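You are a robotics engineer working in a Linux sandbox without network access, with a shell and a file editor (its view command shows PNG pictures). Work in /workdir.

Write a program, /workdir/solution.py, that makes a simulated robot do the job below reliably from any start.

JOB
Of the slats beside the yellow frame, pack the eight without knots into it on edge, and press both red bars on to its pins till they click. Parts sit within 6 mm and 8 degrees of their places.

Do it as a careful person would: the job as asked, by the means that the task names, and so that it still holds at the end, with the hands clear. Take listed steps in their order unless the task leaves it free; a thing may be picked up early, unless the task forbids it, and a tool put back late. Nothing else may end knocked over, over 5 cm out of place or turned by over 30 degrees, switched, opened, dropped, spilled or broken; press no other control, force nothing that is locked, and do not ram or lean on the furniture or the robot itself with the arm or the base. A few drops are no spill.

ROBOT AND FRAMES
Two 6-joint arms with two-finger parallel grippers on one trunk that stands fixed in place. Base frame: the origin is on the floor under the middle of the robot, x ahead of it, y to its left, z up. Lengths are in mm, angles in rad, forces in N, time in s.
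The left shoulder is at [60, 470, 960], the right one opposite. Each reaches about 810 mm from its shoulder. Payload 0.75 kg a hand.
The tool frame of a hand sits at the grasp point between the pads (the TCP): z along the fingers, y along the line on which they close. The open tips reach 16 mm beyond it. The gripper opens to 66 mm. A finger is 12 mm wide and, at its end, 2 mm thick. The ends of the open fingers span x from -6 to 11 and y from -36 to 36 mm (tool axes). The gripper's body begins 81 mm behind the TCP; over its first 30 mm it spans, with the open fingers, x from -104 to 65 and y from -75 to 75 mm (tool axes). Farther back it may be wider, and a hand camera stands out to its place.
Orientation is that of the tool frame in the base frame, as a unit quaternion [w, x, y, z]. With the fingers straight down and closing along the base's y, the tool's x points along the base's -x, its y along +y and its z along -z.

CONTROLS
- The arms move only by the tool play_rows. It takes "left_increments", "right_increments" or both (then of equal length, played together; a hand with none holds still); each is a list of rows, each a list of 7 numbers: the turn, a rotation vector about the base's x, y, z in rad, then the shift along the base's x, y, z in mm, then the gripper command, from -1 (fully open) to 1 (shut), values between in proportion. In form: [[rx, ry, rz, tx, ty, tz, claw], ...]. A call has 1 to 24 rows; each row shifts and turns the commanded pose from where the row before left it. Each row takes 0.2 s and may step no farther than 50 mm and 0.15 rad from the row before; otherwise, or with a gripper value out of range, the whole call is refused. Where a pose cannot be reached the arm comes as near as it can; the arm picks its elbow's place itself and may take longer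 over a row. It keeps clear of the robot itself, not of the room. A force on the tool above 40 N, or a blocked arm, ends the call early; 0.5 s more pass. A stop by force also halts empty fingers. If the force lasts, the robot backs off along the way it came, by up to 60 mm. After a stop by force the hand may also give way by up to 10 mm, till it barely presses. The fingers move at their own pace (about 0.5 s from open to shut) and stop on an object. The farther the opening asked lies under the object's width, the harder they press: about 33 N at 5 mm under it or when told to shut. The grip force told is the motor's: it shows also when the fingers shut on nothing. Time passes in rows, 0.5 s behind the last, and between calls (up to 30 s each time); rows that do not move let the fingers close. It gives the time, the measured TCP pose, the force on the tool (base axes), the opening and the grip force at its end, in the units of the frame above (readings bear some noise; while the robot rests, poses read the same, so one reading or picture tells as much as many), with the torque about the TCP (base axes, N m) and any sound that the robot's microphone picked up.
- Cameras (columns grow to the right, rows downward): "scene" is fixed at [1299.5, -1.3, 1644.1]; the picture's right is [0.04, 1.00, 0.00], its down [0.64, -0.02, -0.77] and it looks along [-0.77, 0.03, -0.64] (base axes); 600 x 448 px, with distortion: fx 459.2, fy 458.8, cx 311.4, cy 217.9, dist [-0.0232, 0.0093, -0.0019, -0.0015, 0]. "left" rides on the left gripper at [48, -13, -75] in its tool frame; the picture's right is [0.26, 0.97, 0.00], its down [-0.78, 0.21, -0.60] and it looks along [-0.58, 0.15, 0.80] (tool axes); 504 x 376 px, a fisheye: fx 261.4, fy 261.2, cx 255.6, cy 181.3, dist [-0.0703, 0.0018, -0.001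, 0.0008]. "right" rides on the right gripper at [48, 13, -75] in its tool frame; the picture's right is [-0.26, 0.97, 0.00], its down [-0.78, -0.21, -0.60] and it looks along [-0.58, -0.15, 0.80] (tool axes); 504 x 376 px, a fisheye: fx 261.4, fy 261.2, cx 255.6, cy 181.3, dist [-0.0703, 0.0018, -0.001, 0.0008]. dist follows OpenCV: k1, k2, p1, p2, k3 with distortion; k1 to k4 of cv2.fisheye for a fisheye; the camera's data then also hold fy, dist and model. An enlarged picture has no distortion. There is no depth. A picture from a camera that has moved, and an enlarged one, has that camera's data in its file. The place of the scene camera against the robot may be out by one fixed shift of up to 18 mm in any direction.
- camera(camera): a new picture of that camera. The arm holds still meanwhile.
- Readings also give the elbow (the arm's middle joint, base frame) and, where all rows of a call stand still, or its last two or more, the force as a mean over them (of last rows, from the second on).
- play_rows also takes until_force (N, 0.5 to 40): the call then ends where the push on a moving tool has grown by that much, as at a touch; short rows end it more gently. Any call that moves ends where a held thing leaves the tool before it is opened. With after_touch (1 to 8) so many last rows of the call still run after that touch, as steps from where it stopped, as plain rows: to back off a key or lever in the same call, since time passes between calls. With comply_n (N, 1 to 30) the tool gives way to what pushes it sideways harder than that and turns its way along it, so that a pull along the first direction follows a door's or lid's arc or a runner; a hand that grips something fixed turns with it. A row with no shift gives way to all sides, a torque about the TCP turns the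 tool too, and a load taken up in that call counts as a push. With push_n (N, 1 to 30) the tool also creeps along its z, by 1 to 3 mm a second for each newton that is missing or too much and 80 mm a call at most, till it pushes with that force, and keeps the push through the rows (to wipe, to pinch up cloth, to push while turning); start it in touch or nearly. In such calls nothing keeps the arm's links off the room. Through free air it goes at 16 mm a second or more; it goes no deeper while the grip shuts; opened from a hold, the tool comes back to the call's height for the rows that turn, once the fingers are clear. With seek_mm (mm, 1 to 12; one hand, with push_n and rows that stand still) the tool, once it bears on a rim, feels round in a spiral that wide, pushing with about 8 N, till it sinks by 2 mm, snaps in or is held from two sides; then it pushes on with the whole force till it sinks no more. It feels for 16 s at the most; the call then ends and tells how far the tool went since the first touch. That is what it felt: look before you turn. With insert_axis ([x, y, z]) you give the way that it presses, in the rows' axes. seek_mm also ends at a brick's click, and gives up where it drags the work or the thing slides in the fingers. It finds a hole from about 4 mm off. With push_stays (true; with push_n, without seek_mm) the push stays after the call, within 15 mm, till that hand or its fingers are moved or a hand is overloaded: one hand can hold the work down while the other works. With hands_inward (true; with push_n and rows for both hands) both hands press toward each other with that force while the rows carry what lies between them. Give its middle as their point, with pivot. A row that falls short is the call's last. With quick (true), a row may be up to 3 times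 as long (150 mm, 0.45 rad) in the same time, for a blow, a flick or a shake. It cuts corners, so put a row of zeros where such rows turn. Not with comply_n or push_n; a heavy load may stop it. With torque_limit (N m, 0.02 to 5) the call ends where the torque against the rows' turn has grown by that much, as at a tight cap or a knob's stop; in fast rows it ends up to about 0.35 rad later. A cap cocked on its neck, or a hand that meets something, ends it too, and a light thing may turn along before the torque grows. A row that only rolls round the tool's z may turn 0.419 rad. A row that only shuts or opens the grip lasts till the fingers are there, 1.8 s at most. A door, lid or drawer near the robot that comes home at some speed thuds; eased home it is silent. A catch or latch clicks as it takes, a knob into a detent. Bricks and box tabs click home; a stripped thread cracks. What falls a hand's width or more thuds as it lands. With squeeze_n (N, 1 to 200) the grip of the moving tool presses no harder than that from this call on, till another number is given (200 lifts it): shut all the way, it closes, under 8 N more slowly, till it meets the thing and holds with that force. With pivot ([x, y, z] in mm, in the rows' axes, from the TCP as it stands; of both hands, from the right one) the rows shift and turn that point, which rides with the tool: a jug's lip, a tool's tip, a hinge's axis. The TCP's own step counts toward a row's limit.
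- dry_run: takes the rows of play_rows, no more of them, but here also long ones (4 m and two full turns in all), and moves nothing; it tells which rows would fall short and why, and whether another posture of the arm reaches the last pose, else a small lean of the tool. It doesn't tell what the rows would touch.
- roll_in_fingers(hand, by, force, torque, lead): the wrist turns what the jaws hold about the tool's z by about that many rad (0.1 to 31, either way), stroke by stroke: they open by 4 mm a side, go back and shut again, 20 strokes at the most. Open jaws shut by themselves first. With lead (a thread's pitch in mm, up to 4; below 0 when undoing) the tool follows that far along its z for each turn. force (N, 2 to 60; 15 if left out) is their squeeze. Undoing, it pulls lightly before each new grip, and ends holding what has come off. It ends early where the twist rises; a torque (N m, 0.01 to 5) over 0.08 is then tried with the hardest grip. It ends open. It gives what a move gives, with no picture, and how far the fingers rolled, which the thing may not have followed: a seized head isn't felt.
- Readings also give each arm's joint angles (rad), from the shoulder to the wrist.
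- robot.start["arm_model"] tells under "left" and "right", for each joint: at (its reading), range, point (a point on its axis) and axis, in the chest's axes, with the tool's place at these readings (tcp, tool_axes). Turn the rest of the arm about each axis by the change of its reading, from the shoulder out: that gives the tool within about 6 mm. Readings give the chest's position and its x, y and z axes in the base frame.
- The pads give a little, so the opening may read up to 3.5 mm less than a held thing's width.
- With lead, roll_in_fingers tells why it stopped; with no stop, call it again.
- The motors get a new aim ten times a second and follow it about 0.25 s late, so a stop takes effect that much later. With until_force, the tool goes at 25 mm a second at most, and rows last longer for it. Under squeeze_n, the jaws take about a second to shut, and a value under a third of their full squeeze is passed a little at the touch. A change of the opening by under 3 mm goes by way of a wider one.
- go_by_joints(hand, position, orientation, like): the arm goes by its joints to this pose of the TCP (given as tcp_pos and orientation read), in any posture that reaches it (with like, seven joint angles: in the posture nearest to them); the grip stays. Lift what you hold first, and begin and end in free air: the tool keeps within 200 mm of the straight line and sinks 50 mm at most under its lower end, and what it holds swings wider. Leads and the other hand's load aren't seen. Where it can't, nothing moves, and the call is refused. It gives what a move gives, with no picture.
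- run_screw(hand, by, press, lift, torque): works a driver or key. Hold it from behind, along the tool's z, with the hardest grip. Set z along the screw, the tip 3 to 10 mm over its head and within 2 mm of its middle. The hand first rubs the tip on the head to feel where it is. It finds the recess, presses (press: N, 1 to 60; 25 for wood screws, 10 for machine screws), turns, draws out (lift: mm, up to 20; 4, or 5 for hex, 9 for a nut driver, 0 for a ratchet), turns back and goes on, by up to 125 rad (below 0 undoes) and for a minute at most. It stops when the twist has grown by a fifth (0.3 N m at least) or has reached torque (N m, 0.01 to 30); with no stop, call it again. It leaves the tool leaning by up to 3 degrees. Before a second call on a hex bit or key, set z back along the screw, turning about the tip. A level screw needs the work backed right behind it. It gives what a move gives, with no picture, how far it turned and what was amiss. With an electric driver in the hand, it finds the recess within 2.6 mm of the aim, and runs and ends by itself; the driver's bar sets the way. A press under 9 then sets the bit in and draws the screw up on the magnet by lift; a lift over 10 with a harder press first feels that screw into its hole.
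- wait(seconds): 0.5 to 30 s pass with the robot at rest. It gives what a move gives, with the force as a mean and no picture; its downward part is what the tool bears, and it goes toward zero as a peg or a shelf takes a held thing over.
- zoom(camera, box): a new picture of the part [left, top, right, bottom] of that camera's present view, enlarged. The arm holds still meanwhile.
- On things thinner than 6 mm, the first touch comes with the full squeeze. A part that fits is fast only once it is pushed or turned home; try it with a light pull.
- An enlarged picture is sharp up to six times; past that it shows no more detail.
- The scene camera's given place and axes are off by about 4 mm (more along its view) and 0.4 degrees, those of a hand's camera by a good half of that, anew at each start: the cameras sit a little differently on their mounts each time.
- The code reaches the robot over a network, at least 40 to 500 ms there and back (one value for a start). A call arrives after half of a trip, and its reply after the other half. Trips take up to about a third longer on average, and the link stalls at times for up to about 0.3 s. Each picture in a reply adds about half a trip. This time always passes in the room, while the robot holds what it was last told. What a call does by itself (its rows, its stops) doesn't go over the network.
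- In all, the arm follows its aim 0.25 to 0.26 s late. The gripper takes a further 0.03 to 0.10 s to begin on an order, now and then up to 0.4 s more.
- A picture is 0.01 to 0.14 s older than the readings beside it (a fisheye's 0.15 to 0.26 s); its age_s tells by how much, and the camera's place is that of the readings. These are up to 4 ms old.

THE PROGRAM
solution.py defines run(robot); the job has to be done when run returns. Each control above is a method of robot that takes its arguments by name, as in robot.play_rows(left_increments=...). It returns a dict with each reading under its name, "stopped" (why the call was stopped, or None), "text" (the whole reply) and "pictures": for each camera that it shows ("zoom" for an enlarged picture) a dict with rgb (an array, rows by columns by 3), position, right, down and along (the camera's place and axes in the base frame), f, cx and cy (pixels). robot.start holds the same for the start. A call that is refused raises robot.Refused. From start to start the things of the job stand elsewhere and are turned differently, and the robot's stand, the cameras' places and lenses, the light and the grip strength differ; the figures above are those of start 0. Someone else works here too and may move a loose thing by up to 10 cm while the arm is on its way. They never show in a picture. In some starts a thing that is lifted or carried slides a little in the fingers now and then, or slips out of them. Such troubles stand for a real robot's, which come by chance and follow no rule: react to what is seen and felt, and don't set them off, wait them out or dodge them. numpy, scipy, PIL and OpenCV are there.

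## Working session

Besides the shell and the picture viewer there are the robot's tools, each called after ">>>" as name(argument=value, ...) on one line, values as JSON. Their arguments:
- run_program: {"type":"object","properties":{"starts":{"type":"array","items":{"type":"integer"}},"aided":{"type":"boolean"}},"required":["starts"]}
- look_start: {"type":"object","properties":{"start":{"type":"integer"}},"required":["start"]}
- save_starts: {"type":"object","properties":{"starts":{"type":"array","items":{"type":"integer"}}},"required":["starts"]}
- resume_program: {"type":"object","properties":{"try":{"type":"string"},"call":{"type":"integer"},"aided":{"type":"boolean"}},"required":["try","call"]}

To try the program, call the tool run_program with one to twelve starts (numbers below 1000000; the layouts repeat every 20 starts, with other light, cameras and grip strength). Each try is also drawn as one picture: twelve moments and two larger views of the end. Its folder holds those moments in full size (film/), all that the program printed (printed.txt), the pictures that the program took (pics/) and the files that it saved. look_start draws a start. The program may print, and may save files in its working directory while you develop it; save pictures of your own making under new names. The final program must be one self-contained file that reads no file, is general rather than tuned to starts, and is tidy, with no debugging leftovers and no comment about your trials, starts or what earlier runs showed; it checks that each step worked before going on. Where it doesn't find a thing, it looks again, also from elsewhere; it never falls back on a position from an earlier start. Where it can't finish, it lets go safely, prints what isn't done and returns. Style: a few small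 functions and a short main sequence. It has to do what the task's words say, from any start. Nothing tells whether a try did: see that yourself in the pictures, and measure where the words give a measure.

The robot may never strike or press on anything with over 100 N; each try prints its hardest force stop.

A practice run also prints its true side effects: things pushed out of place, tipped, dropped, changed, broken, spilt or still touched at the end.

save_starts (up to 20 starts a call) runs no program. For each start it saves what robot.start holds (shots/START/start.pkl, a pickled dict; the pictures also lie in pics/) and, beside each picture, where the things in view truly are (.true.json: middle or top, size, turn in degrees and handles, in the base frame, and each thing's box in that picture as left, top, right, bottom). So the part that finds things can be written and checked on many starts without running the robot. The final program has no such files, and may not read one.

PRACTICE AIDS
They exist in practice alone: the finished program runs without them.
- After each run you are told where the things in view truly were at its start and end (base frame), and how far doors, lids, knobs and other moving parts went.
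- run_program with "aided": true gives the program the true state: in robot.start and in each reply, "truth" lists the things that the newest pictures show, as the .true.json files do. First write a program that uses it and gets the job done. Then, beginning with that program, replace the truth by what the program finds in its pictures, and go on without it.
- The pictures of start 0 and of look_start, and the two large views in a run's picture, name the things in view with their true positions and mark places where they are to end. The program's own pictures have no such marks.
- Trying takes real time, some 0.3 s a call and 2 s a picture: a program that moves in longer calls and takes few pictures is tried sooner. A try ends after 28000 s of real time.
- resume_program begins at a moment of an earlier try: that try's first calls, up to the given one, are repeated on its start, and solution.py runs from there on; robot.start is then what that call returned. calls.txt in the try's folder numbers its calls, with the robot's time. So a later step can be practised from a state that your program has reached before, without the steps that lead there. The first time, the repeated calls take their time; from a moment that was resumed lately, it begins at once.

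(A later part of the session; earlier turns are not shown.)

```bash
cd /workdir && cat src/10_geom.py src/20_parts.py src/30_vision.py
```

```text
import functools
import itertools

import cv2
import numpy as np
from numpy.linalg import inv, norm
from scipy.linalg import block_diag
from scipy.spatial.transform import Rotation


# ---------------------------------------------------------------- poses (4 x 4 matrices, mm and rad)

def rx(a):
    return np.array([[1, 0, 0], [0, np.cos(a), -np.sin(a)], [0, np.sin(a), np.cos(a)]])


def ry(a):
    return np.array([[np.cos(a), 0, np.sin(a)], [0, 1, 0], [-np.sin(a), 0, np.cos(a)]])


def rz(a):
    return np.array([[np.cos(a), -np.sin(a), 0], [np.sin(a), np.cos(a), 0], [0, 0, 1]])


def pose(position=(0, 0, 0), axes=np.eye(3)):
    T = np.zeros((*np.broadcast_shapes(np.shape(position)[:-1], np.shape(axes)[:-2]), 4, 4))
    T[..., :3, :3], T[..., :3, 3], T[..., 3, 3] = axes, position, 1
    return T


def apply(T, points):
    return np.asarray(points) @ T[:3, :3].T + T[:3, 3]


def nudged(T, step):
    """T turned about its own origin by step[:3] and shifted by step[3:], both in the outer axes."""
    return pose(T[:3, 3] + step[3:], cv2.Rodrigues(np.array(step[:3], float))[0] @ T[:3, :3])


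def shifted(T, shift):
    return pose(shift) @ T


def step_between(A, B):
    return np.r_[Rotation.from_matrix(B[:3, :3] @ A[:3, :3].T).as_rotvec(), B[:3, 3] - A[:3, 3]]


def heading(T):
    return np.arctan2(T[1, 0], T[0, 0])


def spread(turn, shift):
    """A covariance for step_between() from standard deviations, one number or three for each half."""
    return np.diag(np.r_[np.broadcast_to(turn, 3), np.broadcast_to(shift, 3)] ** 2.0)


class Trouble(Exception):
    """A step did not work."""


# ---------------------------------------------------------------- the parts

def yellow(rgb):
    return np.clip(((rgb[..., :2].min(-1) - rgb[..., 2]) / (rgb.sum(-1) + 30) - 0.09) / 0.05, 0, 1)


def red(rgb):
    return np.clip(((rgb[..., 0] - rgb[..., 1:].max(-1)) / (rgb.sum(-1) + 30) - 0.14) / 0.08, 0, 1)


def wood(rgb):
    warm = (rgb[..., 0] - rgb[..., 2] + np.clip(rgb[..., 0] - 225, 0, 20)) / (rgb.sum(-1) + 30)
    return np.clip(warm / 0.03, 0, 1) * np.clip((rgb[..., 0] - 60) / 30, 0, 1) * (1 - yellow(rgb)) * (1 - red(rgb))


class Solid:
    """A part made of boxes, with its colour and with points along its edges."""

    def __init__(self, boxes, colour):
        self.boxes, self.colour = np.sort(np.array(boxes, float), axis=1), colour
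        self.size = np.ptp(self.boxes.reshape(-1, 3), axis=0)
        self.corners = np.array([c for box in self.boxes for c in itertools.product(*box.T)])
        rows = []
        for box, axis, u, v in itertools.product(self.boxes, range(3), (0, 1), (0, 1)):
            along, a, b = np.roll(np.eye(3), -axis, axis=0)
            count = max(1, int(np.ptp(box @ along) / 3.5))
            for t in (np.arange(count) + 0.5) / count:
                point = (box[0] + t * (box[1] - box[0])) * along + box[u] * a + box[v] * b
                rows.append([point, along, (2 * u - 1) * a + (2 * v - 1) * b])
        self.edges = np.array(rows).transpose(1, 0, 2)

    def hit(self, eye, points, until=np.inf):
        """Which rays from the eye through these points meet the solid (before until, 1 being the point)."""
        t = (self.boxes[None] - eye) / (points - eye + 1e-9)[:, None, None]
        enter, leave = t.min(2).max(-1), t.max(2).min(-1)
        return ((enter < leave) & (leave > 0) & (enter < until)).any(1)

    def distance(self, points):
        """How near these points come to the solid; below zero where one is inside."""
        beyond = np.maximum(self.boxes[:, 0] - points[:, None], points[:, None] - self.boxes[:, 1])
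        return (norm(np.maximum(beyond, 0), axis=-1) + np.minimum(beyond.max(-1), 0)).min()

    def outline(self, eye):
        """Points of the outline as seen from the eye, its direction there and its outward normal."""
        points, along, outward = self.edges
        normal = np.cross(points - eye, along)
        normal *= (np.sign((normal * outward).sum(1)) / (norm(normal, axis=1) + 1e-9))[:, None]
        keep = ~self.hit(eye, points + 1.2 * normal) & self.hit(eye, points - 0.3 * normal)
        return points[keep], along[keep], normal[keep]


def block(length, width, height, colour):
    half = np.array([length, width, height]) / 2
    return Solid([[-half, half]], colour)


# Slats and bars have their origin in the middle. The frame has it on the table, with x along the packed slats.
SLAT, BAR = block(220, 50, 15, wood), block(164, 24, 16, red)
BED, GAP, POST_TOP, PIN_TOP, PIN_X = 15, 124, 66, 80, 68
FRAME = Solid([box for s in (1, -1) for box in (
    [[s * 56.5, -78, 0], [s * 80, 78, BED]],
    [[-114, s * 38, 0], [114, s * 62, 5]],
    [[s * 114, -62, 0], [s * 117, 62, 29.5]],
    [[58.3, s * 62.2, BED], [77.7, s * 78, POST_TOP]],
    [[-58.3, s * 62.2, BED], [-77.7, s * 78, POST_TOP]])], yellow)
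PINS = Solid([[[x - 4, y - 4, POST_TOP], [x + 4, y + 4, PIN_TOP]] for x in (-PIN_X, PIN_X) for y in (-70, 70)], None)
FOOTPRINT = Solid([[[-117, -62, -20], [117, 62, 40]], [[-80, -78, -20], [80, 78, 40]]], None)


@functools.cache
def hand_shape(opening, fingers_only=False):
    """The room that a hand takes up, in its tool frame: body, camera, block, and the fingers as stepped wedges."""
    boxes = [] if fingers_only else [[[-35, -75, -112], [35, 75, -81]], [[-35, -45, -200], [35, 45, -112]],
                                     [[35, -36, -115], [68, 36, -72]], [[-104, -22, -140], [-35, 22, -98]]]
    for side, back in itertools.product((1, -1), np.arange(0, 90, 10)):
        wide, thick = min(7 + 0.36 * back, 32), min(3 + 0.3 * back, 25)
        boxes.append([[-wide, side * opening / 2, 16 - back], [wide, side * (opening / 2 + thick), 6 - back]])
    return Solid(boxes, None)


def clearance(solid, T, other, place):
    """The distance between two solids at these poses."""
    between = inv(place) @ T
    return min(other.distance(apply(between, solid.edges[0][::3])),
               solid.distance(apply(inv(between), other.edges[0][::3])))


class Part:
    """A solid with its pose and the doubt in it: in the room, or in the frame of what holds it."""

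    def __init__(self, solid, T, doubt, holder=None):
        self.solid, self.pose, self.doubt, self.holder, self.knotty = solid, T, doubt, holder, False

    def place(self, trial={}):
        T = nudged(self.pose, trial[self]) if self in trial else self.pose
        return self.holder.place(trial) @ T if self.holder else T

    def corners(self):
        return apply(self.place(), self.solid.corners)

    def correct(self, step):
        self.pose = nudged(self.pose, step)

    def drift(self):
        """The doubt that is added before each look: a part slides between the pads or on what bears it."""
        if self.holder and not isinstance(self.holder, Part):
            return spread([0.002, 0.04, 0.002], [2, 0.1, 2])
        return spread([0.0005, 0.0005, 0.02], [2, 2, 0.1])

# ---------------------------------------------------------------- pictures

CONTRAST = np.array([[0.15, 0.15, 0.15], [0.6, 0, -0.6], [0.35, -0.7, 0.35]]).T


class View:
    """A picture with its camera's data."""

    def __init__(self, picture):
        self.data, self.rgb = picture, picture["rgb"].astype(np.float32)
        axes = np.array([picture["right"], picture["down"], picture["along"]], float).T
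        self.pose = pose(picture["position"], Rotation.from_matrix(axes).as_matrix())

    def pixels(self, points):
        """Where points, given in the camera's frame, show."""
        d, k = self.data, self.data.get("dist")
        if d.get("model") == "fisheye":
            r = norm(points[..., :2], axis=-1, keepdims=True) + 1e-9
            t = np.arctan2(r, points[..., 2:])
            xy = points[..., :2] / r * t * np.polyval([*k[::-1], 1], t * t)
        else:
            xy = points[..., :2] / np.maximum(points[..., 2:], 1)
            if k is not None:
                q = np.minimum((xy * xy).sum(-1, keepdims=True), 2)
                xy = xy * (1 + k[0] * q + k[1] * q * q + 2 * (xy @ [k[3], k[2]])[..., None]) + q * [k[3], k[2]]
        return xy * [d["f"], d.get("fy", d["f"])] + [d["cx"], d["cy"]]

    def project(self, points):
        return self.pixels(apply(inv(self.pose), points))

    def colours(self, uv):
        uv = uv.astype(np.float32)
        return cv2.remap(self.rgb, uv[..., 0], uv[..., 1], cv2.INTER_LINEAR)

    def shows(self, uv, margin=0):
        return ((uv > margin) & (uv < np.array(self.rgb.shape[1::-1]) - 1 - margin)).all(-1)


def in_sight(eye, points, hidden_by):
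    """Which points none of these solids, given as (solid, pose), hides from the eye."""
    free = np.ones(len(points), bool)
    for solid, place in hidden_by:
        free &= ~solid.hit(apply(inv(place), eye), apply(inv(place), points), 1)
    return free


def match_outline(view, solid, T, reach, hidden_by):
    """Looks for the outline of a solid, expected at T in the camera's frame, up to reach pixels to both sides.

    Gives the outline's points that are in sight, the picture's normals there and the edge found for each (or nan).
    """
    eye = inv(T)[:3, 3]
    points, along, normal = solid.outline(eye)
    uv = view.pixels(apply(T, points))
    keep = view.shows(uv, 4)
    keep &= in_sight(eye, points + 2 * normal, hidden_by) & in_sight(eye, points - 2 * normal, hidden_by)
    points, along, normal, uv = points[keep], along[keep], normal[keep], uv[keep]
    if not len(points):
        return points, uv, uv
    tangent = view.pixels(apply(T, points + along)) - uv
    tangent /= norm(tangent, axis=1, keepdims=True) + 1e-9
    across = tangent[:, ::-1] * [1, -1]
    across *= np.sign(((view.pixels(apply(T, points + normal)) - uv) * across).sum(1, keepdims=True))
    steps = np.arange(-reach - 3, reach + 3.1, 0.5)
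    line = uv[:, None] + steps[:, None] * across[:, None]
    rgb = sum(view.colours(line + s * tangent[:, None]) for s in (-1.5, 0, 1.5)) / 3
    slope = norm((rgb[:, 8:-4] - rgb[:, 4:-8]) @ CONTRAST, axis=-1)
    inside, outside = solid.colour(rgb[:, :-12]), solid.colour(rgb[:, 12:])
    peak = (slope >= np.roll(slope, 1, 1)) & (slope >= np.roll(slope, -1, 1))
    valid = (rgb[:, 12:].max(-1) > 8) & peak
    score = valid * np.minimum(slope, 40) * inside * (1 - 0.6 * outside) * np.exp(-0.5 * (steps[6:-6] / reach) ** 2)
    row, best = np.arange(len(uv)), score[:, 1:-1].argmax(1) + 1
    a, b, c = (slope[row, best + i] for i in (-1, 0, 1))
    offset = steps[6:-6][best] + 0.25 * np.clip((c - a) / (2 * b - a - c + 1e-6), -1, 1)
    offset[score[row, best] < 2] = np.nan
    clear = view.colours(uv[None] - 2 * across[None])[0].max(-1) > 60
    keep = clear | np.isfinite(offset)
    return points[keep], across[keep], (uv + offset[:, None] * across)[keep]


def fit(sights, covariance, reach):
    """Finds the unknowns x (expected: zero) that lay the outlines of solids on the edges in pictures.

    A sight is (view, solid, place, hidden_by): place(x) is the solid's pose in the camera's frame, hidden_by lists
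    (solid, pose in the first one's frame). Gives x, its covariance and, for each sight, the outline's points in
    sight and which of them lie on an edge.
    """
    x, prior = np.zeros(len(covariance)), inv(covariance)
    probes = np.diag(np.sqrt(np.diag(covariance))) * 0.01
    for reach in np.geomspace(reach, 2.5, int(3 + 2.5 * np.log(reach / 2.5))):
        rows, found = [], []
        for view, solid, place, hidden_by in sights:
            points, across, edge = match_outline(view, solid, place(x), reach, hidden_by)
            errors = [((edge - view.pixels(apply(place(x + p), points))) * across).sum(1) for p in (0, *probes)]
            rows.append(np.c_[errors[0], (errors[0] - errors[1:]).T / np.diag(probes)])
            found.append((points, np.abs(errors[0]) < 1.3))
        rows = np.vstack(rows)
        rows = rows[np.isfinite(rows[:, 0])]
        error, jacobian, dx = rows[:, 0], rows[:, 1:], 0 * x
        for _ in range(6):
            weight = 1 / (1 + ((error - jacobian @ dx) / (reach / 5)) ** 2) / (1 + reach / 2) ** 2
            information = jacobian.T @ (jacobian * weight[:, None]) + prior
            dx = np.linalg.solve(information, jacobian.T @ (weight * error) - prior @ x)
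        x = x + dx
    return x, inv(information), found


def support(found):
    return found[1].sum() / max(len(found[1]), 30)


def borne_out(solid, found, strictly):
    """Whether enough of a solid's outline lies on edges; strictly, also in each picture and at its two ends."""
    points, on_edge = (np.concatenate(column) for column in zip(*found))
    groups = [on_edge, on_edge[np.abs(points[:, 0]) > solid.size[0] / 2 - 1], *(some for _, some in found)]
    enough = [group.sum() > 0.45 * len(group) - 6 for group in groups]
    return len(on_edge) > 40 and all(enough) if strictly else enough[0]


def locate(view, solid, T, covariance, reach, hidden_by=()):
    """The pose of a solid near T in a picture of the scene camera, and the share of its outline that was found."""
    others = [(other, inv(T) @ place) for other, place in hidden_by]
    x, _, found = fit([(view, solid, lambda x: inv(view.pose) @ nudged(T, x), others)], covariance, reach)
    return nudged(T, x), support(found[0])


# ---------------------------------------------------------------- top views

def top_view(views, origin, shape, cell):
    """The level plane through origin, with x down the rows and y along them, each cell from the view that centres it."""
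    grid = origin + cell * np.dstack([*np.indices(shape), np.zeros(shape)])
    image, nearest = np.zeros((*shape, 3), np.float32), np.full(shape, np.inf)
    for view in views:
        uv = view.project(grid)
        off = np.where(view.shows(uv), norm(uv / view.rgb.shape[1::-1] - 0.5, axis=-1), np.inf)
        image[off < nearest] = view.colours(uv)[off < nearest]
        nearest = np.minimum(off, nearest)
    return image


def rectangles(image, colour, length, width):
    """Yields (score, row, column, angle) for places where a rectangle of this colour and size (cells) has edges."""
    height, across = image.shape[:2]
    side = int(np.hypot(height, across))
    layers = np.dstack([cv2.GaussianBlur(image, (0, 0), 0.7) @ CONTRAST, colour(image)]).astype(np.float32)
    best, angles = np.zeros((height, across), np.float32), np.zeros((height, across))
    for angle in np.arange(-90, 90, 1.5):
        turn = cv2.getRotationMatrix2D((across / 2, height / 2), -angle, 1)
        turn[:, 2] += (side - across) / 2, (side - height) / 2
        turned = cv2.warpAffine(layers, turn, (side, side))
        along, over = (np.minimum(sum(np.abs(cv2.Sobel(turned[..., i], -1, *d, scale=0.25)) for i in range(3)), 25)
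                       for d in ((1, 0), (0, 1)))
        sides, ends = cv2.blur(along, (2, length)), cv2.blur(over, (width, 2))
        edges = np.abs(np.roll(sides, width // 2, 1) * np.roll(sides, -(width // 2), 1)) ** 0.5 \
            + np.abs(np.roll(ends, length // 2, 0) * np.roll(ends, -(length // 2), 0)) ** 0.5
        inner = (width - 6, length - 6)
        score = (edges - 3 * cv2.blur(along, inner)) * np.clip(cv2.blur(turned[..., 3], inner) * 2.5 - 1.5, 0, 1)
        score = cv2.warpAffine(score, turn, (across, height), flags=cv2.WARP_INVERSE_MAP | cv2.INTER_LINEAR)
        angles[score > best] = np.radians(angle)
        best = np.maximum(best, score)
    while best.max() > 5:
        row, column = np.unravel_index(best.argmax(), best.shape)
        yield best[row, column], row, column, angles[row, column]
        box = cv2.boxPoints(((float(column), float(row)), (1.6 * width, 1.6 * length), -np.degrees(angles[row, column])))
        cv2.fillConvexPoly(best, box.astype(np.int32), 0)


def knottiness(view, T):
    """How much darker than the wood around it the darkest spot on a slat's upper face is."""
    grid = np.dstack([*np.meshgrid(np.arange(-104, 105), np.arange(-19, 20)), np.full((39, 209), 7.5)])
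    rgb = view.colours(view.project(apply(T, grid)))
    usable = (yellow(rgb) < 0.5) & (rgb[..., 0] > 1.15 * rgb[..., 2])
    green = cv2.blur(rgb[..., 1], (7, 7))
    around = cv2.morphologyEx(green, cv2.MORPH_CLOSE, np.ones((1, 41)))
    return ((1 - green / (around + 1)) * cv2.erode(usable.astype(np.uint8), np.ones((7, 7)))).max()


def find_frame(view, table, inside):
    """The frame's rough pose in a whole picture of the scene camera: where its outline has yellow inside only."""
    origin, cell = np.array([150, -500, table + 10]), 4
    mask = yellow(top_view([view], origin, (150, 250), cell))
    row, column = np.unravel_index(cv2.blur(mask, (45, 55)).argmax(), mask.shape)
    centre = origin + [cell * row, cell * column, -10]
    shifts = np.array(list(itertools.product(range(-100, 101, 4), range(-60, 61, 4), [0])))[:, None]
    guesses = []
    for angle in np.radians(np.arange(-90, 90, 4)):
        T = pose(centre, rz(angle))
        eye = apply(inv(T), view.pose[:3, 3])
        points, _, normal = FRAME.outline(eye)
        some = np.flatnonzero(in_sight(eye, points - 3 * normal, inside))[::3]
        inner, outer = (yellow(view.colours(view.project(apply(T, (points + s * normal)[some]) + shifts))) for s in (-3, 4))
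        score = (inner - outer).mean(1)
        guesses.append((score.max(), angle, *shifts[score.argmax(), 0]))
    _, angle, *shift = max(guesses)
    return pose(centre + shift, rz(angle))
```

```bash
cd /workdir && cat src/40_arm.py src/50_bench.py
```

```text
# ---------------------------------------------------------------- an arm

DOWN = np.diag([-1.0, 1, -1])
LIMITS = np.array([[-2.9, -1.75, 0.48, -2.4, 0.2, -3.02], [2.9, 1.2, 2.9, 2.4, 2.17, 3.02]])
SLACK = np.array([0.0015, 0.004, 0.005, 0.005, 0.006, 0.005])
HAND_CORNERS = hand_shape(66).corners


class Arm:
    """An arm with six joints. It knows how far its joints trail their aims and how wrong their readings are.

    Its errors are six offsets of the joints, six of the shoulder's pose and six of the camera's pose on the hand.
    """

    def __init__(self, robot, hand):
        self.robot, self.hand, self.side = robot, hand, 1 if hand == "left" else -1
        model = robot.start["arm_model"][hand]
        shoulder, elbow, wrist = np.array(model["point"])[[1, 3, 5]]
        self.shoulder = pose(shoulder + robot.start["chest position"])
        self.links = norm([elbow - shoulder, wrist - elbow, model["tcp"] - wrist], axis=1)
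        self.bend = np.arccos((elbow - shoulder)[2] / self.links[0]) * np.sign((elbow - shoulder)[0]) - model["at"][1]
        self.clicked, self.calibrated = False, False
        self.read(robot.start)
        self.mount = inv(self.shoulder @ self.forward(self.q)) @ View(robot.start["pictures"][hand]).pose
        self.errors = np.zeros(18)
        self.doubt = block_diag(spread(0.025, 0.025), spread(0.007, 12), spread(0.005, 2.5))
        self.lags = np.array([[3.5, 19, 14.6, 4, 3.9, 2.7], [-3.5, 3.2, 0.4, -3, -2.9, -6.3]]) / 1000
        self.aim, self.rising, self.opening, self.load = None, np.zeros(6, bool), 66, None

    def forward(self, q):
        """The tool's pose in the shoulder's frame."""
        waist, forearm = rz(-self.side * q[0]), ry(q[1] + q[2])
        axes = waist @ forearm @ rz(-self.side * q[3]) @ ry(q[4]) @ rz(-self.side * q[5])
        wrist = waist @ (self.links[0] * ry(q[1] + self.bend)[:, 2] + self.links[1] * forearm[:, 2])
        return pose(wrist + self.links[2] * axes[:, 2], axes)

    def inverse(self, T):
        """The joints for poses in the shoulder's frame; out of reach, the arm is all but stretched toward them."""
        upper, lower, tool = self.links
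        x, y, z = np.moveaxis(T[..., :3, 3] - tool * T[..., :3, 2], -1, 0)
        elbow = np.arccos(np.clip((x * x + y * y + z * z - upper ** 2 - lower ** 2) / (2 * upper * lower), -1, 0.97))
        waist = np.arctan2(y, x)
        lift = np.arctan2(np.hypot(x, y), z) - np.arctan2(lower * np.sin(elbow), upper + lower * np.cos(elbow))
        forearm = Rotation.from_euler("ZY", np.stack([waist, lift + elbow], -1).reshape(-1, 2)).as_matrix()
        wrist = forearm.reshape(*x.shape, 3, 3).swapaxes(-1, -2) @ T[..., :3, :3]
        twist, roll = np.arctan2(wrist[..., 1, 2], wrist[..., 0, 2]), np.arctan2(wrist[..., 2, 1], -wrist[..., 2, 0])
        return np.stack([-self.side * waist, lift - self.bend, elbow + self.bend, -self.side * twist,
                         np.arccos(np.clip(wrist[..., 2, 2], -1, 1)), -self.side * roll], -1)

    def read(self, reply):
        """Takes in a reply and gives its reason for a stop. The tool's position refines the coarse joint angles."""
        q = np.delete(reply[self.hand + "_joint angles"], 2)
        tip = self.forward(q)[:3, 3]
        levers = np.array([self.forward(q + step)[:3, 3] - tip for step in 1e-4 * np.eye(6)]).T / 1e-4
        self.q = q + np.linalg.pinv(levers) @ (reply[self.hand + "_tcp_pos"] - self.shoulder[:3, 3] - tip)
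        self.width = reply[self.hand + "_grip_width"]
        self.clicked |= any(line.startswith("heard") and ("snap" in line or "click" in line)
                            for line in reply.get("text", "").splitlines())
        return reply.get("stopped")

    def place(self, trial={}):
        """Where the tool truly is."""
        errors = self.errors + trial.get(self, 0)
        return nudged(self.shoulder, errors[6:12]) @ self.forward(self.q + errors[:6])

    def camera(self, trial={}):
        return self.place(trial) @ nudged(self.mount, (self.errors + trial.get(self, 0))[12:])

    def correct(self, step):
        self.errors = self.errors + step

    def drift(self):
        return block_diag(spread(0.002, 0.003), spread(0, 0.7), spread(0, 0))

    def joints_for(self, T):
        return self.inverse(inv(nudged(self.shoulder, self.errors[6:12])) @ np.asarray(T)) - self.errors[:6]

    def strain(self, T):
        """How awkward poses are for the arm: about 0 when they are easy, 1 at a limit, and far more beyond it."""
        q = self.joints_for(T)
        margin = np.minimum(q - LIMITS[0], LIMITS[1] - q)
        return (np.exp(-np.maximum(margin, 0) / [0.2, 0.2, 0.2, 0.2, 0.2, 0.05]) + 100 * (margin < 0)).sum(-1)

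    def play(self, rows, **options):
        """Plays rows of turn and shift, and gives the reason why they were stopped, if they were."""
        for first in range(0, len(rows), 24):
            some = [[*map(float, row), 1 - self.opening / 33] for row in rows[first:first + 24]]
            stopped = self.read(self.robot.play_rows(**{self.hand + "_increments": some}, **options))
            if stopped:
                self.aim = None
                return stopped

    def check(self, stopped):
        if self.load and (self.width < 6 or "left the tool" in (stopped or "")):
            self.load = None
            raise Trouble(f"a part slipped out of the {self.hand} hand")
        if stopped:
            raise Trouble(f"the {self.hand} arm was stopped: {stopped}")

    def take_aim(self):
        """Sends the arm to where it is, so that its commanded pose is known."""
        q, T = self.q, self.shoulder @ self.forward(self.q)
        turn = np.roll(Rotation.from_matrix(T[:3, :3]).as_quat(), 1)
        self.check(self.read(self.robot.go_by_joints(hand=self.hand, position=T[:3, 3].tolist(),
                                                     orientation=turn.tolist(), like=np.insert(q, 2, 0).tolist())))
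        self.aim = q

    def follow(self, path):
        """Goes through these joint angles, aiming beyond them by what each joint trails."""
        if self.aim is None:
            self.take_aim()
        rows, at = [], self.q
        for q in path:
            moves = np.abs(q - at) > 0.0005
            self.rising, at = np.where(moves, q > at, self.rising), np.where(moves, q, at)
            lag = np.where(self.rising, self.lags[1], self.lags[0])
            lag[1] += np.sin(q[1] + self.bend) * (0.0047 if self.rising[1] else 0.0247)
            aim = np.where(moves, q - lag, self.aim)
            step = step_between(self.forward(self.aim), self.forward(aim))
            parts = int(max(norm(step[:3]) / 0.145, norm(step[3:]) / 48)) + 1
            rows += [step / parts] * parts
            self.aim = aim
        self.check(self.play(rows + [np.zeros(6)]))

    def line(self, A, B, pace):
        """The joints along the straight way from pose A to pose B, at about pace mm a row."""
        step = step_between(A, B)
        return self.joints_for([nudged(A, share * step) for share in eased(norm(step * [200, 200, 200, 1, 1, 1]) / pace)])

    def move(self, T, pace=8):
        if self.strain(T) > 100:
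            raise Trouble(f"the {self.hand} arm does not reach")
        self.follow(self.line(self.place(), T, pace))

    def learn(self, goal, start):
        """Adjusts the lags of the joints that have made a longer move through free air."""
        far = np.abs(goal - start) > 0.015
        self.lags[self.rising.astype(int), range(6)] += 0.3 * far * np.clip(self.q - goal, -0.006, 0.006)

    def settle(self, T, slack=1.0, pace=8):
        """Moves to a pose, and corrects the joints that have stuck short of it."""
        start, goal, beyond = self.q, self.joints_for(T), 0
        self.move(T, pace)
        self.learn(goal, start)
        for _ in range(4):
            miss = goal - self.q
            wrong = np.abs(miss) > slack * SLACK
            if not wrong.any():
                break
            beyond = wrong * ((miss > 0) == self.rising) * (beyond + 0.7 * miss)
            self.follow([np.where(wrong, goal + beyond, self.q)])

    def raised(self, T, level):
        """T, lifted if need be so that neither the hand nor its load is below this level."""
        corners = [HAND_CORNERS] + ([apply(self.load.pose, self.load.solid.corners)] if self.load else [])
        return shifted(T, [0, 0, max(0, level - apply(T, np.vstack(corners))[:, 2].min())])

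    def travel(self, T, level):
        """Goes straight up to the level, across without sinking below it, and straight down to T.

        On the way across, the joints of the wrist turn evenly and the others keep the load on a straight line.
        """
        if self.strain(T) > 100:
            raise Trouble(f"the {self.hand} arm does not reach")
        A, B = self.raised(self.place(), level), self.raised(T, level)
        start, goal = self.joints_for([A, B])
        middle, across = self.load.pose[:3, 3] if self.load else np.zeros(3), []
        for share in eased(max(norm((goal - start)[:3]) / 0.055, norm((goal - start)[3:]) / 0.09)):
            q, spot = start + share * (goal - start), apply(A + share * (B - A), middle)
            for _ in range(12):
                P = nudged(self.shoulder, self.errors[6:12]) @ self.forward(q + self.errors[:6])
                q[:3] += 0.7 * (self.joints_for(self.raised(shifted(P, spot - apply(P, middle)), level)) - q)[:3]
            across.append(q)
        self.follow([*self.line(self.place(), A, 20), *across, *self.line(B, T, 20)])
        self.learn(self.joints_for(T), start)

    def press(self, force, **options):
        """Presses straight down with this force."""
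        self.play([np.zeros(6)] * 8, push_n=force, insert_axis=[0, 0, -1], **options)
        self.aim = None

    def withdraw(self):
        """Lifts a load straight up or draws the empty hand back, wherever it is aimed."""
        way = [0, 0, 1] if self.load else -self.place()[:3, 2]
        self.play([np.r_[0, 0, 0, way] * 8] * 7)
        self.aim = None

    def open(self, opening):
        self.opening, self.load = opening, None
        self.play([np.zeros(6)])

    def shut(self, width):
        self.opening = 0
        self.play([np.zeros(6)] * 2)
        if not width - 5 < self.width < width + 2:
            raise Trouble(f"the {self.hand} hand shut to {self.width:.0f} mm, not {width:.0f}")

    def take(self, part, grip):
        """Shuts the fingers on a part; grip is the tool's pose in the part's frame."""
        self.shut(span(part.solid, grip))
        self.load, self.taken_at, part.holder, part.pose = part, self.place(), self, inv(grip)
        part.doubt = spread([0.01, 0.03, 0.01], [2, 0.5, 2])


def eased(count):
    """Shares from 0 to 1 for a move of about so many rows that starts and ends gently."""
    t = np.linspace(0, 1, int(count) + 2 + (count > 1))[1:]
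    return t * t * (3 - 2 * t)


# ---------------------------------------------------------------- what is where

class Bench:
    """The arms and the parts, all in the frame of the scene camera's data."""

    def __init__(self, robot):
        self.robot, self.arms = robot, [Arm(robot, "left"), Arm(robot, "right")]
        self.scene = View(robot.start["pictures"]["scene"])
        self.table, self.row, self.placer, self.helper = 800, None, None, None
        self.frame, self.pack = None, None
        self.loose, self.packed, self.clipped = [], [], []

    @property
    def level(self):
        """The height above which things are carried."""
        return self.table + PIN_TOP + 15

    @property
    def built(self):
        """The frame and what is in and on it."""
        return [part for part in (self.frame, self.pack, *self.clipped) if part]

    def set_packed(self, slats):
        """Notes which slats stand in the frame; together they are one solid."""
        boxes = [apply(slat.pose, SLAT.boxes[0]) for slat in slats]
        self.packed = slats
        self.pack = Part(Solid(boxes, wood), np.eye(4), spread(0.001, 0.3), self.frame) if slats else None

    def miss(self, part, place):
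        """How far a part's corners are at most from this place in the frame, along each of the frame's axes."""
        return np.abs(apply(inv(self.frame.pose), part.corners()) - apply(place, part.solid.corners)).max(0)

    def zoom(self, points):
        uv, size = self.scene.project(points), self.scene.rgb.shape[1::-1]
        box = np.clip([uv.min(0) - 8, uv.max(0) + 8], 0, size).astype(int)
        return View(self.robot.zoom(camera="scene", box=box.ravel().tolist())["pictures"]["zoom"])

    def park(self, arm):
        """Takes a hand aside; one that holds something goes back to where it took it."""
        aside = pose([330, arm.side * 400, self.table + 230], DOWN)
        arm.travel(arm.raised(arm.taken_at, self.level) if arm.load else aside, self.level)

    def find_frame(self):
        """Finds the frame anew, and with it the height of the table."""
        inside = [(part.solid, part.pose) for part in self.built[1:]]
        rough = find_frame(View(self.robot.camera(camera="scene")["pictures"]["scene"]), self.table, inside)
        view = self.zoom(apply(rough, 1.2 * FRAME.corners))
        doubt = spread([0.005, 0.005, 0.1], [20, 20, 1 if self.frame else 20])
        T, share = locate(view, FRAME, rough, doubt, 14, [(solid, rough @ place) for solid, place in inside])
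        if share < 0.45:
            raise Trouble("the frame is not found")
        self.frame = self.frame or Part(FRAME, T, None)
        self.frame.pose, self.frame.doubt, self.table = T, spread(0.003, 1), T[2, 3]

    def find_loose(self):
        """Finds the slats and bars that lie flat on the table."""
        centre = self.frame.pose[:3, 3] * [1, 0, 1]
        views = [self.zoom(centre + [[x, y + dy, 15] for x in (-260, 180) for dy in (-150, 150)])
                 for y in range(-650, 651, 260)]
        origin = centre + [-300, -800, 15]
        image = top_view(views, origin, (280, 800), 2)
        built = [(part.solid, part.place()) for part in self.built]
        self.loose = []
        for solid in SLAT, BAR:
            for score, row, column, angle in rectangles(image, solid.colour, *(solid.size[:2] // 2).astype(int)):
                T = pose(origin + [2 * row, 2 * column, -solid.size[2] / 2], rz(angle))
                view = min(views, key=lambda view: norm(view.project(T[:3, 3]) / view.rgb.shape[1::-1] - 0.5))
                T, share = locate(view, solid, T, spread([0.002, 0.002, 0.05], [5, 5, 1]), 6, built)
                part = Part(solid, T, spread([0.003, 0.003, 0.01], 1))
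                part.knotty = solid is SLAT and knottiness(view, T) > 0.23
                taken = [(FOOTPRINT, self.frame.pose), *((one.solid, one.pose) for one in self.loose)]
                if all(clearance(solid, T, *one) > -3 for one in taken) and (share > 0.6 or part.knotty and score > 28):
                    self.loose.append(part)

    def survey(self):
        """Takes the hands aside and finds the parts. The arm on the frame's side is to place them."""
        for arm in sorted(self.arms, key=lambda arm: bool(arm.load)):
            self.park(arm)
        self.find_frame()
        if not any(arm.load for arm in self.arms):
            self.find_loose()
        if self.loose and not self.placer:
            self.row = np.median([part.pose[0, 3] for part in self.loose])
            self.helper, self.placer = sorted(self.arms, key=lambda arm: arm.side * self.frame.pose[1, 3])

    def look(self, arms, parts, reach=16):
        """Corrects the parts' poses and the arms' errors from the arms' cameras and an enlarged scene picture."""
        eyes = [(View(self.robot.camera(camera=arm.hand)["pictures"][arm.hand]), arm) for arm in arms]
        eyes.append((self.zoom(np.vstack([part.corners() for part in parts])), None))
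        unknowns = list(dict.fromkeys([*parts, *arms, *(part.holder for part in parts if part.holder)]))
        cuts = np.cumsum([len(thing.doubt) for thing in unknowns])[:-1]

        def sight(view, arm, part):
            def place(x):
                trial = dict(zip(unknowns, np.split(x, cuts)))
                return inv(arm.camera(trial) if arm else view.pose) @ part.place(trial)
            shapes = [(one.solid, one) for one in {*self.built, *parts} - {part}]
            shapes += [(hand_shape(round(one.width), one is arm), one) for one in self.arms]
            return view, part.solid, place, [(solid, inv(part.place()) @ one.place()) for solid, one in shapes]

        sights = [sight(view, arm, part) for part in parts for view, arm in eyes]
        doubt = block_diag(*(thing.doubt + thing.drift() for thing in unknowns))
        for widen in (1, 2.5):
            x, covariance, found = fit(sights, doubt * widen ** 2, reach * widen)
            if all(borne_out(part.solid, found[i * len(eyes):][:len(eyes)], i == 0) for i, part in enumerate(parts)):
                break
        else:
            raise Trouble("a part is not where it was expected")
        for thing, index in zip(unknowns, np.split(np.arange(len(x)), cuts)):
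            thing.correct(x[index])
            thing.doubt = covariance[np.ix_(index, index)]

    def calibrate(self, arm):
        """Looks at the frame with the hand turned in different ways, which shows the arm's errors."""
        way = self.frame.pose[:3, 3] - arm.shoulder[:3, 3]
        heading = rz(np.arctan2(way[1], way[0]))
        for back, lean, roll, reach in (170, 0.1, 0, 50), (130, 0.5, 1.3, 25), (60, 0.6, 2.5, 25):
            axes = heading @ ry(-lean) @ rz(-arm.side * roll) @ DOWN
            spots = [pose(self.frame.pose[:3, 3] + heading @ [-back - more, 0, 125], axes) for more in range(0, 300, 20)]
            arm.travel(next((T for T in spots if arm.strain(T) < 1), spots[-1]), self.level)
            self.look([arm], [self.frame], reach)
        self.park(arm)
        arm.calibrated = True
```

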